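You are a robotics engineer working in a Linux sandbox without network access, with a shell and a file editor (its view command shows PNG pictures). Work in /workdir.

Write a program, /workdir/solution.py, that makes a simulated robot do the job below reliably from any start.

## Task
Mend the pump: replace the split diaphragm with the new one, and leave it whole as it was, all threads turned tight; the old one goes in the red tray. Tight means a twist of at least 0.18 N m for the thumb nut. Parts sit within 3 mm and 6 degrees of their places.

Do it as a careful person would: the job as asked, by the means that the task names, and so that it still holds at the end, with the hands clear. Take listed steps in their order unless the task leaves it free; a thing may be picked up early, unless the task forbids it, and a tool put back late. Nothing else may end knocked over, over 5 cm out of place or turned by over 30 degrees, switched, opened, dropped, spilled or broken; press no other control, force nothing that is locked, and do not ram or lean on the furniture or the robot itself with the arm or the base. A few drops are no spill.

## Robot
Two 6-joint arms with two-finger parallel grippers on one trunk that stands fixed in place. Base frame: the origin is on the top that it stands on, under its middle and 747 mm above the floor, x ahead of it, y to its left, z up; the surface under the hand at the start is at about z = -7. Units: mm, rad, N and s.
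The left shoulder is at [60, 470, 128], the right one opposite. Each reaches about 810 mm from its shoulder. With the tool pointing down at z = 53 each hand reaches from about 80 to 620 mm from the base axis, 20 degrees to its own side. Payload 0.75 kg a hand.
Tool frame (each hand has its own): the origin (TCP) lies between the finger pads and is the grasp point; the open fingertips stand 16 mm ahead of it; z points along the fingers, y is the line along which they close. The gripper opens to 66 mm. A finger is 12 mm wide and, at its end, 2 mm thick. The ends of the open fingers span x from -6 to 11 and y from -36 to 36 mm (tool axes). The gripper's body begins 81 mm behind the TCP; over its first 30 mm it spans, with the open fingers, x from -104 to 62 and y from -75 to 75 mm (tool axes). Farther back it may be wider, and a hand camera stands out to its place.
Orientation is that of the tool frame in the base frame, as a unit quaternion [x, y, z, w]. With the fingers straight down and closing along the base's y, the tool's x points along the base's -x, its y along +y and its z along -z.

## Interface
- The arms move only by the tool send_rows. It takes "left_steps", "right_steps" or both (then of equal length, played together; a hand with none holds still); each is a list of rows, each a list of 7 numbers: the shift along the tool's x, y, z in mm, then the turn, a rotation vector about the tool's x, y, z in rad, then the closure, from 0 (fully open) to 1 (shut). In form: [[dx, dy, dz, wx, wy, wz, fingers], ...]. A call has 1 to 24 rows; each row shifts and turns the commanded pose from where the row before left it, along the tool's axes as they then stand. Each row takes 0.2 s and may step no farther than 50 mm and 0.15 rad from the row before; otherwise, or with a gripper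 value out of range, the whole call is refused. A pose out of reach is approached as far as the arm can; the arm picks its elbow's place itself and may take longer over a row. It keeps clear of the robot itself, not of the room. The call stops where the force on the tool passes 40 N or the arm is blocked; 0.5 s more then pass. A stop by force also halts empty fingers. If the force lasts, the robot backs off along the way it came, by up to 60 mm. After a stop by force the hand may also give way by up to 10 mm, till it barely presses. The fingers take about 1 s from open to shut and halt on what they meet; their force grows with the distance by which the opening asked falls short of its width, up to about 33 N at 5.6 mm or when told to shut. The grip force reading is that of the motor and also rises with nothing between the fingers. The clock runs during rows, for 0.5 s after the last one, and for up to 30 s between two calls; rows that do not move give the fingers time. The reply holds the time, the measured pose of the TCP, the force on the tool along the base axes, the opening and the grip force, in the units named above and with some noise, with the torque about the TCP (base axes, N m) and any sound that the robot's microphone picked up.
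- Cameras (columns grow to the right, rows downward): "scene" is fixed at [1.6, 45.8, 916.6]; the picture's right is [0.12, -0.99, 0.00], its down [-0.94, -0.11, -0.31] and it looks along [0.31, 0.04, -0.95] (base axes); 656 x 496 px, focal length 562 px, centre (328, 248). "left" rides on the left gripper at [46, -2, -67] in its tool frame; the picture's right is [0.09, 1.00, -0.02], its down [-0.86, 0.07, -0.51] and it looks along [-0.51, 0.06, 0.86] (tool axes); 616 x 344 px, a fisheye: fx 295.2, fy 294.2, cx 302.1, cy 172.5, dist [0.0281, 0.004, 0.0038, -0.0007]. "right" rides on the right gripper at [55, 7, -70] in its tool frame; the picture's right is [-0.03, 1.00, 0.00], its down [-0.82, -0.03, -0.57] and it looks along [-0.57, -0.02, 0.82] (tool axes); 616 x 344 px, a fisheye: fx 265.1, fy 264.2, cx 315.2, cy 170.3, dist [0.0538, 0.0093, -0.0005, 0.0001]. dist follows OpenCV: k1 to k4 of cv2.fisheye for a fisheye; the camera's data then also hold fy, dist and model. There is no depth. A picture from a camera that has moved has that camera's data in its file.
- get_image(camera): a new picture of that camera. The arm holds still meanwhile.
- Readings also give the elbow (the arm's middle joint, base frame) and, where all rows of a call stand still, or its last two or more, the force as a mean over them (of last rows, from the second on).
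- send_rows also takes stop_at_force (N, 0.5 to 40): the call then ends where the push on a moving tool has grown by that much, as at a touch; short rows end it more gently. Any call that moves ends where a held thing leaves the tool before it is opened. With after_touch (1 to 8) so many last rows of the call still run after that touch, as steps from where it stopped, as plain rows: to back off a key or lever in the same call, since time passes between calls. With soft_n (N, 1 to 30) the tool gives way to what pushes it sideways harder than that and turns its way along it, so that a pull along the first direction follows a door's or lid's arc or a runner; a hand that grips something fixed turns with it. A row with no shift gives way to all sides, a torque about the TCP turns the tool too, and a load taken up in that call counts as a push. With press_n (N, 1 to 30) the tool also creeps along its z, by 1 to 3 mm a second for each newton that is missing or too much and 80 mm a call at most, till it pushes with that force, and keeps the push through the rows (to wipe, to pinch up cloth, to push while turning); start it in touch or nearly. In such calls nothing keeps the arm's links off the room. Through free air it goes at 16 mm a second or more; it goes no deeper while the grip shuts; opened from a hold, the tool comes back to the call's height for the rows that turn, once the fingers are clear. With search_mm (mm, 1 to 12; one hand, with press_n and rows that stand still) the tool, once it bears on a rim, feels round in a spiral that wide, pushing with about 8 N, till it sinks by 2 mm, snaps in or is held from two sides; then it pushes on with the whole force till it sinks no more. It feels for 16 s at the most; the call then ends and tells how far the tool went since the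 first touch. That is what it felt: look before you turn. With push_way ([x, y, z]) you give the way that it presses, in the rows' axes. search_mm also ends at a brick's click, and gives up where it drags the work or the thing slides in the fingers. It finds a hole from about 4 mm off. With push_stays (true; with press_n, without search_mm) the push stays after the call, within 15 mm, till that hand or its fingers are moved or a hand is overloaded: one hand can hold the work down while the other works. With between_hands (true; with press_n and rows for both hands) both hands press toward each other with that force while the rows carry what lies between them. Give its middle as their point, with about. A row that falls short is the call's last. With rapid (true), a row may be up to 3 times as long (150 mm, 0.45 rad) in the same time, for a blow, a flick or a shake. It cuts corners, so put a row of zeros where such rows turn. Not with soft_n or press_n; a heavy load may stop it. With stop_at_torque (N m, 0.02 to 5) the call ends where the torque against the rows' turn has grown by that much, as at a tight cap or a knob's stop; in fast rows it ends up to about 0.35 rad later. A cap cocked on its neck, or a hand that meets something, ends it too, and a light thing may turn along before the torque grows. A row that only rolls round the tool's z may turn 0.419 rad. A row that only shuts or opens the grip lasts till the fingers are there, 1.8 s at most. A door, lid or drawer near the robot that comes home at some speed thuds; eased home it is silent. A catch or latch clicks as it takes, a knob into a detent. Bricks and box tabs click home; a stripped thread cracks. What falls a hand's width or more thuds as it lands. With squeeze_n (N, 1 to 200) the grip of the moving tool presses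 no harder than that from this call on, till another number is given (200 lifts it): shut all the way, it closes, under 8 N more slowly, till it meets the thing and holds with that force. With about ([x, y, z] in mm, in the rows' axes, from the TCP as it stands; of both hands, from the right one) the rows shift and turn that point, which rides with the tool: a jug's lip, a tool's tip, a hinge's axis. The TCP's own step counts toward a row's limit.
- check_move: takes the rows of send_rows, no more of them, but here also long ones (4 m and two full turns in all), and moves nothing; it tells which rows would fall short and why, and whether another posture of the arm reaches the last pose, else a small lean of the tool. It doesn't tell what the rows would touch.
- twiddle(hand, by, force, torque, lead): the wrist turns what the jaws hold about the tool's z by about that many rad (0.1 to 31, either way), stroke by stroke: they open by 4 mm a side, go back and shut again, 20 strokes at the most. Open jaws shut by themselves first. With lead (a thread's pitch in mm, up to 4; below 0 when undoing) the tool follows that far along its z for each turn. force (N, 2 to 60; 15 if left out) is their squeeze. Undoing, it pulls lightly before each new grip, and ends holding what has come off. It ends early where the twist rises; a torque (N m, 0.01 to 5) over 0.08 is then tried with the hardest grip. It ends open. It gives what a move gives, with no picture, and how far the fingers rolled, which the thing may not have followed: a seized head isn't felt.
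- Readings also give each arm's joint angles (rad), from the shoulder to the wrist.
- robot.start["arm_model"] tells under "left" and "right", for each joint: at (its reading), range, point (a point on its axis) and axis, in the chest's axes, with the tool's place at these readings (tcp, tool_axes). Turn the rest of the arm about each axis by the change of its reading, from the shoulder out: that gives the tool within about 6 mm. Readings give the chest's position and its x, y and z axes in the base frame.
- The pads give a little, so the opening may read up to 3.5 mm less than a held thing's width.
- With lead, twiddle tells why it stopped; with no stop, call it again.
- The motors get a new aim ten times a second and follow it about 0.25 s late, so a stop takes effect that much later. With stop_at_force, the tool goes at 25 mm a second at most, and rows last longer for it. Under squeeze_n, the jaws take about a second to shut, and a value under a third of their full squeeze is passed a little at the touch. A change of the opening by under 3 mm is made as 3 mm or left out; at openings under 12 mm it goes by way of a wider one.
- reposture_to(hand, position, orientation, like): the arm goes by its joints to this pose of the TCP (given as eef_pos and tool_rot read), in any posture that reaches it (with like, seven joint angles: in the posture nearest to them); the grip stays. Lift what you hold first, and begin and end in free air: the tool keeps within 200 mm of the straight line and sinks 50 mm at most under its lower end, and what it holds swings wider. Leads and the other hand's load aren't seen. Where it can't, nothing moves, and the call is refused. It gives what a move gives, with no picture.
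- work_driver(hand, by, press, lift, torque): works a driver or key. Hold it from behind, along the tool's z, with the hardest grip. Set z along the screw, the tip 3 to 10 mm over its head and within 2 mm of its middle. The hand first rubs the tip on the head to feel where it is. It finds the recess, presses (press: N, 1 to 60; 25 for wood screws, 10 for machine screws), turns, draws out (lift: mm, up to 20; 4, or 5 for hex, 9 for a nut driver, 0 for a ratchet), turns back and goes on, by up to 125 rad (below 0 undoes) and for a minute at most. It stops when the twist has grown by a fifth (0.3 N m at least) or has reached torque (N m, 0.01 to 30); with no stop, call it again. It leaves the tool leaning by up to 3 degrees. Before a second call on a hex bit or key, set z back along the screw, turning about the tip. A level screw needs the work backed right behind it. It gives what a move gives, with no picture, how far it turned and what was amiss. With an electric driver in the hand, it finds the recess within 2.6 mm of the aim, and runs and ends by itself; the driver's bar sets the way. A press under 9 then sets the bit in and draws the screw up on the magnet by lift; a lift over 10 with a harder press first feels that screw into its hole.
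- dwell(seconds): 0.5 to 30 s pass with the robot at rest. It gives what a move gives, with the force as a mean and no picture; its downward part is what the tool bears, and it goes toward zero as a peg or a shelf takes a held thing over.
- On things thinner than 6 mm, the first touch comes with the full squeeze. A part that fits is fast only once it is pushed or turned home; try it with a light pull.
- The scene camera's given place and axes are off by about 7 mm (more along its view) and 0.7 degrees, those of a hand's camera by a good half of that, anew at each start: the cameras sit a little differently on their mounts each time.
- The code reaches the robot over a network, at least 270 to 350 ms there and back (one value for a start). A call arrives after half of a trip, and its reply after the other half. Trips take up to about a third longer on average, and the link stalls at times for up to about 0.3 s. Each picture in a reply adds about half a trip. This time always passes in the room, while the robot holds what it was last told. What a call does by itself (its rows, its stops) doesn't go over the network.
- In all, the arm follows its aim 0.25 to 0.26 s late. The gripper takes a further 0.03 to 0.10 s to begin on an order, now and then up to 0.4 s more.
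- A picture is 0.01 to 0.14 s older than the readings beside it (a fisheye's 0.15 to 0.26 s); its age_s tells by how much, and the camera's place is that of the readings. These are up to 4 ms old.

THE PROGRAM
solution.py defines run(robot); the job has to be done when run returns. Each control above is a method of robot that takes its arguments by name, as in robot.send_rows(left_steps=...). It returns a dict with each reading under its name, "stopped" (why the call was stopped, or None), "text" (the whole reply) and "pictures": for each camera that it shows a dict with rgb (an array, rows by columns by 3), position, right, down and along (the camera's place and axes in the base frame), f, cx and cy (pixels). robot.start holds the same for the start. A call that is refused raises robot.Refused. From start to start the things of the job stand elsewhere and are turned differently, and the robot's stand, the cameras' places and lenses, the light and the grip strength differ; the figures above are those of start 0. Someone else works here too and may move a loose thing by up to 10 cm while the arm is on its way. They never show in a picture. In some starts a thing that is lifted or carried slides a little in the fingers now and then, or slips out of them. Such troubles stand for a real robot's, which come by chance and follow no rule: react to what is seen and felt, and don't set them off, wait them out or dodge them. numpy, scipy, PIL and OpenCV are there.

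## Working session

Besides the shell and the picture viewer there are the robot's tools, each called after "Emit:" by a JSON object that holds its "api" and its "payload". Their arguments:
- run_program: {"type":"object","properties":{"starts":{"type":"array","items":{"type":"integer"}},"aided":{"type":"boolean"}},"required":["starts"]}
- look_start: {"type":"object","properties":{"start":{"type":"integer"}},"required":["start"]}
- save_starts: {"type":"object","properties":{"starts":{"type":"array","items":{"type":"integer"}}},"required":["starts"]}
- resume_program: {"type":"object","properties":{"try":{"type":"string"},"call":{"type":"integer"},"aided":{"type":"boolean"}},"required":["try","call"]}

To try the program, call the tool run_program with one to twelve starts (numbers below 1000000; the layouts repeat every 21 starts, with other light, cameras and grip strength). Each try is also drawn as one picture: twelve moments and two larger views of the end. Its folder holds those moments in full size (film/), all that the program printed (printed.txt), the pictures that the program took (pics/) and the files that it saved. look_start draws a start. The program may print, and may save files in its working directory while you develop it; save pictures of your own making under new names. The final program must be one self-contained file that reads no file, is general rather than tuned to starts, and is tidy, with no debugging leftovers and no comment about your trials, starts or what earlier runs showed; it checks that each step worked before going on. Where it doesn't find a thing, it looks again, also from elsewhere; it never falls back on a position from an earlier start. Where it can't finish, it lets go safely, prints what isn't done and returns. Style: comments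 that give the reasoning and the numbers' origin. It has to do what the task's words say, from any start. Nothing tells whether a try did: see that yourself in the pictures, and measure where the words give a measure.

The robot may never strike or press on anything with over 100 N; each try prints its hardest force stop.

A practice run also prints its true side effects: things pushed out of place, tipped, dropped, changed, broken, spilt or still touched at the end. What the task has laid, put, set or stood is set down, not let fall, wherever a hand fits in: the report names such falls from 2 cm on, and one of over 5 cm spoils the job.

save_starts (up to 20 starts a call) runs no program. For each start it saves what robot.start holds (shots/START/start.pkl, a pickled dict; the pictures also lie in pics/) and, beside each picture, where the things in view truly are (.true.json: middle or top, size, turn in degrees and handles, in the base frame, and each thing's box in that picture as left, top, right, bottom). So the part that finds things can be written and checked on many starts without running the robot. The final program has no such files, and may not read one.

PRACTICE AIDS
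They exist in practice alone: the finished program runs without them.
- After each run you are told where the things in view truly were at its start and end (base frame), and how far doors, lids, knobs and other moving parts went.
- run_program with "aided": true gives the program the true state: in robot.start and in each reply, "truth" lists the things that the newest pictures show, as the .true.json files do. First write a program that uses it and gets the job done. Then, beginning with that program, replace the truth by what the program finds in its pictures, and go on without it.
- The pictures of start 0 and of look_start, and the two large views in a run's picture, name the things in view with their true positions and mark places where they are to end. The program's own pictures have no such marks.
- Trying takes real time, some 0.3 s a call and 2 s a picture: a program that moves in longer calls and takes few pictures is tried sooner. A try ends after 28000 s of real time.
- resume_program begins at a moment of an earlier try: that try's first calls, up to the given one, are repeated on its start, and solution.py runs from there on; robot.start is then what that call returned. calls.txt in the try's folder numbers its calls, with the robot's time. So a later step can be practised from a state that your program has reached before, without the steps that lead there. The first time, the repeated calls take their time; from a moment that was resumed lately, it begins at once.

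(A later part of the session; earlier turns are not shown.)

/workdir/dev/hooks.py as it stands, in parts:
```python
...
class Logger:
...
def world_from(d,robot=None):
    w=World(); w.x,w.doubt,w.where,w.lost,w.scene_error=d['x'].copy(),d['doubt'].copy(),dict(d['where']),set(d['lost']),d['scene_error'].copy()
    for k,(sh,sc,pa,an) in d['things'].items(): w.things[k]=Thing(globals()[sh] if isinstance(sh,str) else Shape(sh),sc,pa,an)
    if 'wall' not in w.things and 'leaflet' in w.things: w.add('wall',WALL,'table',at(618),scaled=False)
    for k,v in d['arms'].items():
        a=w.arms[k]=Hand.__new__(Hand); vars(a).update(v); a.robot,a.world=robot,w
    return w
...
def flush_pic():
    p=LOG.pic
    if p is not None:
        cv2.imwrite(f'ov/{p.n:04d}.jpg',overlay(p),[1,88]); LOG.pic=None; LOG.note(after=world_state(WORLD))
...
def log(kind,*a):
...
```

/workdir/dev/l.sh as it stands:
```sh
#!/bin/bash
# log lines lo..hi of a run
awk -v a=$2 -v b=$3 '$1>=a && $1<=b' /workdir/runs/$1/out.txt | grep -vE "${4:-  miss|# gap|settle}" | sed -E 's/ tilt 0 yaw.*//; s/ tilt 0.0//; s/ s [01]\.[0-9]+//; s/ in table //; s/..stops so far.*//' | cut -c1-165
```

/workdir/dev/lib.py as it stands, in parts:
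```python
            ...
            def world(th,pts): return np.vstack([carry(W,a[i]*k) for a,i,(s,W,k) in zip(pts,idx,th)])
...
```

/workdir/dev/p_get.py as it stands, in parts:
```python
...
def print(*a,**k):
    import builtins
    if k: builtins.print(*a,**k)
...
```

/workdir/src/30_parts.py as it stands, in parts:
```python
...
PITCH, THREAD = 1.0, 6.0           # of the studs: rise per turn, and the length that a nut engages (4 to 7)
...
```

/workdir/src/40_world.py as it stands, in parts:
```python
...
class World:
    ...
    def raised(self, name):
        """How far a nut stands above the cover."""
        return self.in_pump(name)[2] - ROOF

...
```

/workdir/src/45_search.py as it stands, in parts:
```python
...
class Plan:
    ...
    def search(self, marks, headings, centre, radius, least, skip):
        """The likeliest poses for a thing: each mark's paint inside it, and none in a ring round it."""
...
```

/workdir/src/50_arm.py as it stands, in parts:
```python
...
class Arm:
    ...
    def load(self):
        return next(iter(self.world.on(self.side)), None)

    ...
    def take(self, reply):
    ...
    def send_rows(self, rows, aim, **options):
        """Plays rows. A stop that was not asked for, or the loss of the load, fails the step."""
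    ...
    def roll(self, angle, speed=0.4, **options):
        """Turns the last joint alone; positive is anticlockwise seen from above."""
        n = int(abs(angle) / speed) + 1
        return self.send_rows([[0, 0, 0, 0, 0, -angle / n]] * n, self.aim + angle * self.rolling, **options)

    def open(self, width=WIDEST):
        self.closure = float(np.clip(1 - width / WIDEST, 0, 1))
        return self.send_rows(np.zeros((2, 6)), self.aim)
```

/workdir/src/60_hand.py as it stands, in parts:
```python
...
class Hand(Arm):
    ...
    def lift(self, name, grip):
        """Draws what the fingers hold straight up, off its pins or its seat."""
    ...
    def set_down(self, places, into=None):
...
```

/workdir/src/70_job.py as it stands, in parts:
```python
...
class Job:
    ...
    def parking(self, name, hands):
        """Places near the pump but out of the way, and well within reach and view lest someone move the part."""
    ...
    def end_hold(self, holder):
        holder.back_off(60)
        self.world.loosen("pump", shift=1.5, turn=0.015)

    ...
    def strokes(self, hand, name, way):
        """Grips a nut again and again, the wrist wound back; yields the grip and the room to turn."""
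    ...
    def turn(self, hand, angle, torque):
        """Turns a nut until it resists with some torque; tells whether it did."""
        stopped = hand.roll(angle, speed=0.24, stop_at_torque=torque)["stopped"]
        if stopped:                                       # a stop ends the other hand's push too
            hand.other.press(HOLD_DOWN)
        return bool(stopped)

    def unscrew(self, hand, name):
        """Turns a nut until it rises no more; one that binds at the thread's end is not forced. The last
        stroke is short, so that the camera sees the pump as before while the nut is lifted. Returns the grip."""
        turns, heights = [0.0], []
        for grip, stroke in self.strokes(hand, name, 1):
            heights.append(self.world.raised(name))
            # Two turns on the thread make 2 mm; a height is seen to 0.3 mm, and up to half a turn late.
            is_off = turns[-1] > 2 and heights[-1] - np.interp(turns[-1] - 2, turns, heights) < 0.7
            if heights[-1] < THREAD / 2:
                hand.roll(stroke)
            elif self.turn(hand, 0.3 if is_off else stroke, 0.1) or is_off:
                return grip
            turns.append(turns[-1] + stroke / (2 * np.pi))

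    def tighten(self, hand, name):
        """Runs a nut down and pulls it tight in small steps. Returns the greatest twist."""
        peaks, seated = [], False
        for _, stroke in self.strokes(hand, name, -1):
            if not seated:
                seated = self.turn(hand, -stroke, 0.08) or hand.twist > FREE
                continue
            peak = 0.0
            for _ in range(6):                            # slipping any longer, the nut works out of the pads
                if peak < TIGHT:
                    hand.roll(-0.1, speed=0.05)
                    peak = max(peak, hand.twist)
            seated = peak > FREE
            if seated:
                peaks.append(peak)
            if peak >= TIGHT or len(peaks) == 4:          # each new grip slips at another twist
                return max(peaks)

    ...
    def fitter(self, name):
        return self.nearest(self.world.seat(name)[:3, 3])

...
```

```bash
cd /workdir; python3 - <<'E'
import cv2,numpy as np
d='runs/077_start757/pics/'
ims=[cv2.imread(d+f) for f in ('367_left.png','372_left.png','391_left.png','410_left.png','433_left.png','456_left.png')]
out=np.vstack([np.hstack(ims[i:i+2]) for i in (0,2,4)])
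cv2.imwrite('view/a.jpg',out)
E
grep -iE "nut|pump|thread|side" runs/077_start757/*.txt -l; ls runs/077_start757; bash dev/l.sh 077_start757 445 540 "  miss|# gap|see |reach_for|views|rest|back_off|team"
```

```text
runs/077_start757/out.txt
runs/077_start757/printed.txt
calls.txt
ck_0.pkl
ck_1.pkl
ck_2.pkl
ck_3.pkl
film
film.png
log.pkl
out.txt
ov
pics
printed.txt
solution.py
445 1027.5s l home_in<settle 8 [277.5  65.8  77.7] F [ 0.2 -0.3  1.7] Mz 0.03 w 40.8 hold 18.7  
446 1030.0s l home_in<settle 8 [276.   65.5  79.2] F [-0.6  1.1  1.2] Mz -0.01 w 40.8 hold 19.0  
447 1031.2s l open<strokes 2 [276.   65.5  79.2] F [-1.3  1.5  0.7] Mz 0.04 w 40.8 hold 18.7  
448 1032.8s l roll<strokes 3 [276.4  65.2  78.9] F [ 1.3 -2.2  2. ] Mz 0.06 w 40.8 hold 19.6  
449 # spin 0.0 4.3 6.15
450 1035.3s l open<pinch 2 [275.9  65.6  78.9] F [-1.5  2.4 -0.3] Mz -0.03 w 22.8 hold 18.8  
451 1036.7s l roll<turn 18 [277.8  67.1  78.7] F [ 1.8 -1.4  3. ] Mz 0.05 w 23.3 hold 1.2 stopped in row 3 (left hand): the torque grew by the amount asked; the comm
452 1038.6s r press<turn 5 [147.9  85.2  70.4] F [ 1.   7.5 14.1] Mz 0.21 w 0.0   
453 1041.0s l move<lift 8 [275.6  68.4  84.3] F [ 3.3 -5.9 -9.8] Mz -0.01 w 23.0 hold 16.5  
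454 1042.9s l move<lift 5 [278.1  67.8  79.9] F [ 3.2 -3.9 -0.3] Mz -0.06 w 23.0 hold 12.9  
454 # FAILED the far nut does not come up with the fingers
455 1044.4s l open<free_hands 2 [278.3  66.8  79.8] F [ 4.5 -9.1  0.4] Mz -0.04 w 38.9 hold 13.5  
462 1065.3s l open<looks_at 2 [276.4  67.1 141.1] F [ 0.3 -2.2 -3.3] Mz 0.02 w 66.0   
468 # on pins far nut 0.91 [67.2 -0.9 66.4]
478 1106.1s r move<hold_for 5 [148.9  87.4  70.9] F [0.7 4.7 6.6] Mz -0.11 w 0.0   
479 1108.0s r press<hold_for 5 [148.5  86.9  70.7] F [-1.  10.3 17.1] Mz 0.06 w 0.0   
487 1123.7s l open<strokes 2 [276.6  68.7  78. ] F [-1.5  4.6 -0.9] Mz -0.06 w 41.0 hold 19.4  
488 1125.2s l roll<strokes 3 [277.   68.4  77.9] F [ 0.5 -0.4  1.4] Mz 0.02 w 41.0 hold 19.2  
490 1128.3s l home_in<settle 8 [278.6  69.4  79.4] F [-1.5  1.8 -0.4] Mz -0.01 w 41.0 hold 19.1  
490 # spin 0.0 4.3 6.25
491 1130.0s l open<pinch 2 [278.4  69.1  78.1] F [ 3.9 -5.7  4.8] Mz 0.02 w 22.8 hold 19.2  
492 1131.4s l roll<turn 18 [279.4  70.7  78.3] F [ 2.6 -2.8  0.7] Mz 0.06 w 22.8 hold 2.0 stopped in row 3 (left hand): the torque grew by the amount asked; the comm
493 1133.3s r press<turn 5 [148.4  85.9  70.5] F [ 0.6  7.9 14.7] Mz 0.15 w 0.0   
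494 1135.7s l move<lift 8 [276.5  71.   85.1] F [ 2.6 -5.6 -7.8] Mz 0.06 w 22.6 hold 16.9  
495 1137.6s l move<lift 5 [279.8  70.7  79.7] F [ 3.4 -3.1  0.6] Mz 0.0 w 22.3 hold 13.5  
495 # FAILED the far nut does not come up with the fingers
496 1139.1s l open<free_hands 2 [280.3  69.4  79.4] F [ 5.9 -9.  -0.3] Mz -0.06 w 38.4 hold 13.3  
503 1160.1s l open<looks_at 2 [279.2  69.  138.8] F [-0.1 -1.8 -2.7] Mz 0.03 w 66.0   
509 # on pins far nut 0.93 [67.  -0.9 66.2]
519 1200.0s r move<hold_for 5 [148.5  88.2  70.9] F [-1.2  5.   7.7] Mz -0.09 w 0.0   
520 1201.9s r press<hold_for 5 [147.9  87.   70.7] F [-0.5  5.6 17.4] Mz 0.13 w 0.0   
528 1217.8s l open<strokes 2 [277.3  69.3  78.5] F [-0.2 -1.7  1.8] Mz 0.08 w 41.0 hold 18.5  
529 1219.2s l roll<strokes 3 [277.3  69.4  78.5] F [-3.8  4.8 -0.2] Mz -0.06 w 41.0 hold 20.0  
531 1222.4s l home_in<settle 8 [279.   70.2  80.4] F [ 1.8 -4.1  2.2] Mz 0.01 w 41.0 hold 19.6  
531 # spin 0.0 4.3 6.18
532 1224.0s l open<pinch 2 [278.7  70.1  80.4] F [ 1.1 -1.7  2.1] Mz 0.08 w 22.8 hold 17.9  
533 1225.5s l roll<turn 18 [280.   71.9  80.6] F [ 1.   1.2 -1.2] Mz 0.03 w 22.6 hold 1.8 stopped in row 3 (left hand): the torque grew by the amount asked; the comm
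534 1227.3s r press<turn 5 [147.9  85.8  70.8] F [ 0.1 11.8 14.5] Mz 0.23 w 0.0   
535 1229.9s l move<lift 8 [276.9  72.3  87.1] F [ 1.9 -4.5 -9.1] Mz -0.03 w 22.3 hold 17.8  
536 1231.8s l move<lift 5 [280.5  72.1  81.8] F [ 5.7 -7.1  4.5] Mz 0.01 w 21.8 hold 14.5  
536 # FAILED the far nut does not come up with the fingers
537 1233.3s l open<free_hands 2 [280.7  71.   81.5] F [ 4.3 -9.1  0.4] Mz -0.03 w 37.9 hold 14.3  
```

View /workdir/view/a.jpg

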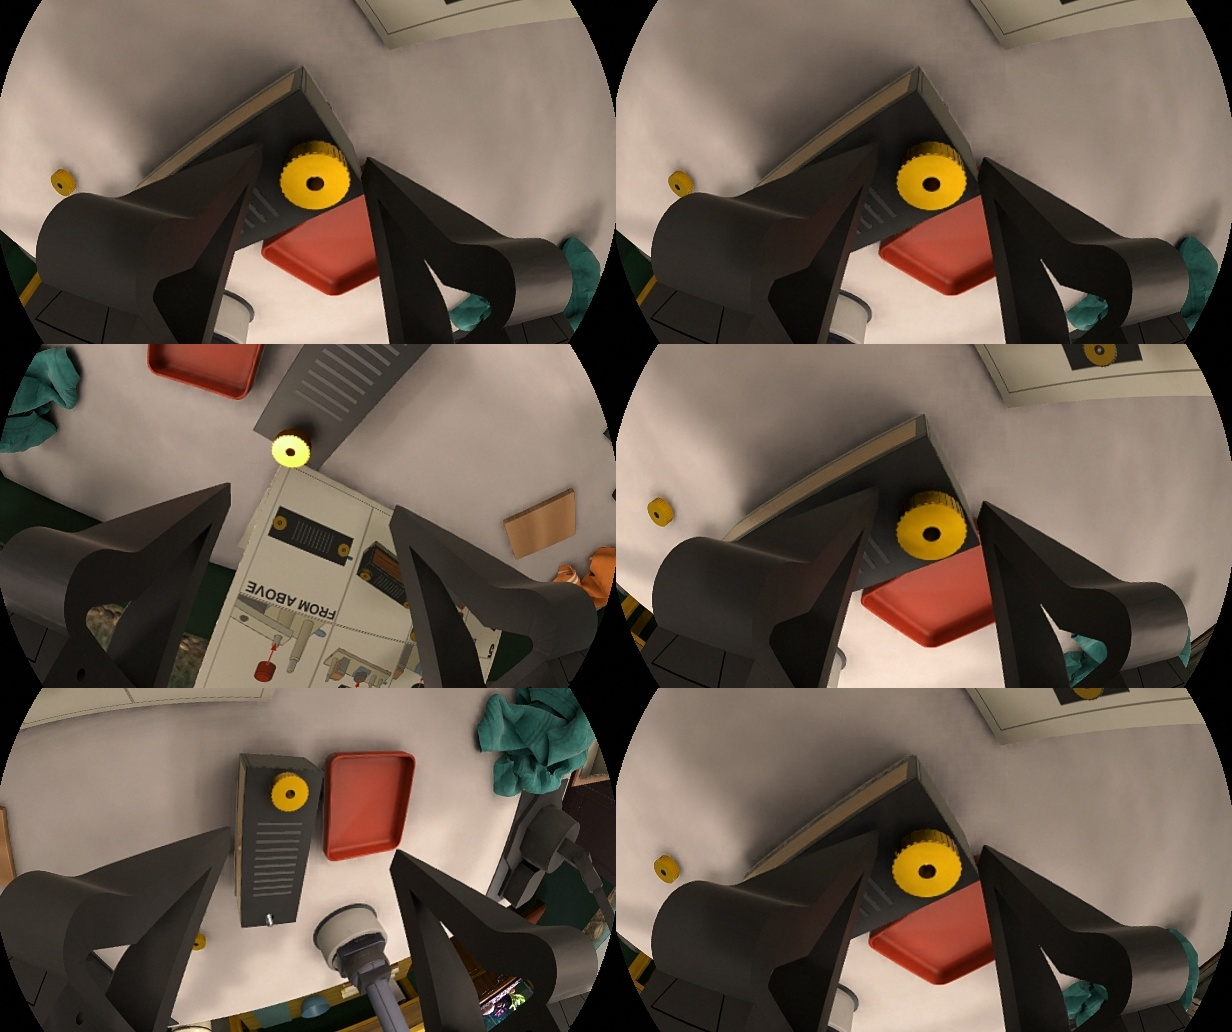

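```bash
cd /workdir; sed -n '362,372p' runs/077_start757/calls.txt | cut -c1-200; grep -n "twist" src/50_arm.py; cat > solution.py <<'E'
import numpy as np
def run(robot):
    def go(rows, tag, **k):
        r = robot.send_rows(left_steps=rows, right_steps=[[0]*6+[1]]*len(rows), **k)
        heard=[l for l in r["text"].splitlines() if "heard" in l]
        print(tag, np.round(r["left_eef_pos"],1), "F", np.round(r["left_contact_force"],1), "Mz", r["left_wrist_torque"][2], "q6", r["left_joint angles"][-1], "w", r["left_grip_width"], (r["stopped"] or "")[:50], heard)
    print(robot.start["left_joint angles"])
    for i in range(6):
        go([[0,0,0,0,0,0.15,1]]*2, "in")
    for i in range(8):
        go([[0,0,0,0,0,-0.125,1]]*2, "out")
    go([[0,0,-3,0,0,0,1]]*5, "lift")
E
```

```text
362 835.3 s send_rows
363 835.7 s get_image
364 838.5 s send_rows
365 840.9 s send_rows
366 843.4 s send_rows
367 845.0 s send_rows
368 846.3 s send_rows
369 848.1 s send_rows
370 850.7 s send_rows
371 852.6 s send_rows
372 854.0 s send_rows
42:        self.twists = np.array([np.pad(np.c_[K, -K @ p], ((0, 1), (0, 0))) for K, p in zip(spins, self.pivots)])
77:        self.twist = reply[side + "_wrist_torque"][2]
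82:        turns = np.eye(4) + np.sin(angle) * self.twists + (1 - np.cos(angle)) * (self.twists @ self.twists)
```

Emit:
{"api": "resume_program", "payload": {"try": "077_start757", "call": 367}}

```text
start 757: the program ran to its end; ended at 865 s after 15 calls; force stops 0; side effects: ap cover is still touched; ap nut is still touched; picture: runs/078_start757/film.png
truly, at the start (base frame, mm): air pump middle [193.0, 204.0, 32.0], turned -52.0 degrees; pump cover middle [197.0, 199.0, 33.0], turned -52.0 degrees; new diaphragm middle [204.0, 479.0, 8.0], turned 135.0 degrees; thumb nut middle [156.0, 252.0, 63.0], turned 58.0 degrees; thumb nut middle [238.0, 147.0, 65.0], turned 143.0 degrees; scrap top [213.0, -28.0, 1.0], turned 173.0 degrees; teal t-shirt middle [290.0, -323.0, 32.0], its own corners (two of the hem, then the upper outer ends) [[311.0, -385.0, -2.0], [267.0, -331.0, -2.0], [307.0, -218.0, -2.0], [331.0, -301.0, -2.0]], the middle of its top edge [313.0, -309.0, 74.0], 17% lying open; spares board middle [309.0, 401.0, 1.0], turned -122.0 degrees; air pump leaflet middle [472.0, 240.0, 130.0], turned -103.0 degrees; sponge filter leaflet middle [447.0, -890.0, 130.0], turned -93.0 degrees; orange towel middle [356.0, 656.0, 18.0], its own corners [[263.0, 670.0, -2.0], [300.0, 578.0, -2.0], [364.0, 535.0, 0.0], [452.0, 724.0, -2.0]], 23% lying open
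truly, at the end (base frame, mm): air pump middle [205.0, 87.0, 32.0], turned -18.0 degrees; pump cover middle [212.0, 85.0, 33.0], turned -18.0 degrees; new diaphragm middle [204.0, 479.0, 8.0], turned 135.0 degrees; thumb nut middle [85.0, 209.0, 3.0], turned 46.0 degrees; thumb nut middle [272.0, 66.0, 74.0], turned 161.0 degrees; scrap top [213.0, -28.0, 1.0], turned 173.0 degrees; red tray middle [213.0, -28.0, 7.0], turned 173.0 degrees; air pump leaflet middle [472.0, 240.0, 130.0], turned -103.0 degrees; spares board middle [309.0, 401.0, 1.0], turned -122.0 degrees; teal t-shirt middle [290.0, -323.0, 32.0], its own corners (two of the hem, then the upper outer ends) [[311.0, -385.0, -2.0], [267.0, -331.0, -2.0], [307.0, -218.0, -2.0], [331.0, -301.0, -2.0]], the middle of its top edge [313.0, -309.0, 74.0], 17% lying open
[1.091, 0.429, 0.0, 1.471, -0.033, 1.262, -1.428]
in [276.9  66.   78.9] F [-2.3  3.   0.5] Mz 0.08 q6 -1.716 w 22.8  []
in [276.9  65.9  78.8] F [ 1.7 -4.4  5. ] Mz 0.01 q6 -2.018 w 22.8  []
in [276.9  65.8  78.7] F [ 2.7 -5.4  8.9] Mz 0.03 q6 -2.318 w 22.8  []
in [276.9  65.8  78.6] F [ 3.2 -6.7  8.3] Mz 0.07 q6 -2.618 w 22.8  []
in [276.8  65.7  78.6] F [-1.   1.8 -0.2] Mz 0.06 q6 -2.915 w 22.8  []
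in [276.8  65.7  78.6] F [ 1.1 -1.9  0.1] Mz 0.08 q6 -3.049 w 22.8  []
out [276.8  65.7  78.6] F [-0.9  4.1  2.6] Mz -0.06 q6 -2.819 w 22.8  []
out [276.9  65.7  78.6] F [0.6 0.6 5.9] Mz 0.02 q6 -2.567 w 22.8  []
out [276.9  65.7  78.6] F [1.3 0.7 7.6] Mz -0.02 q6 -2.318 w 22.8  []
out [276.9  65.8  78.7] F [-2.2  4.5  4.1] Mz -0.01 q6 -2.068 w 22.8  []
out [276.9  65.8  78.7] F [-2.2  5.1  5.3] Mz -0.07 q6 -1.819 w 22.8  []
out [276.9  65.9  78.7] F [-0.1  1.1  7.6] Mz -0.03 q6 -1.562 w 22.8  []
out [276.7  65.9  78.8] F [-3.1  7.6  0.1] Mz -0.04 q6 -1.314 w 22.8  []
out [276.6  65.9  78.8] F [-0.8  3.1  2.2] Mz -0.01 q6 -1.068 w 22.8  []
lift [275.6  67.2  84.8] F [-1.9  4.3 -4.6] Mz -0.06 q6 -1.065 w 22.8  []
```

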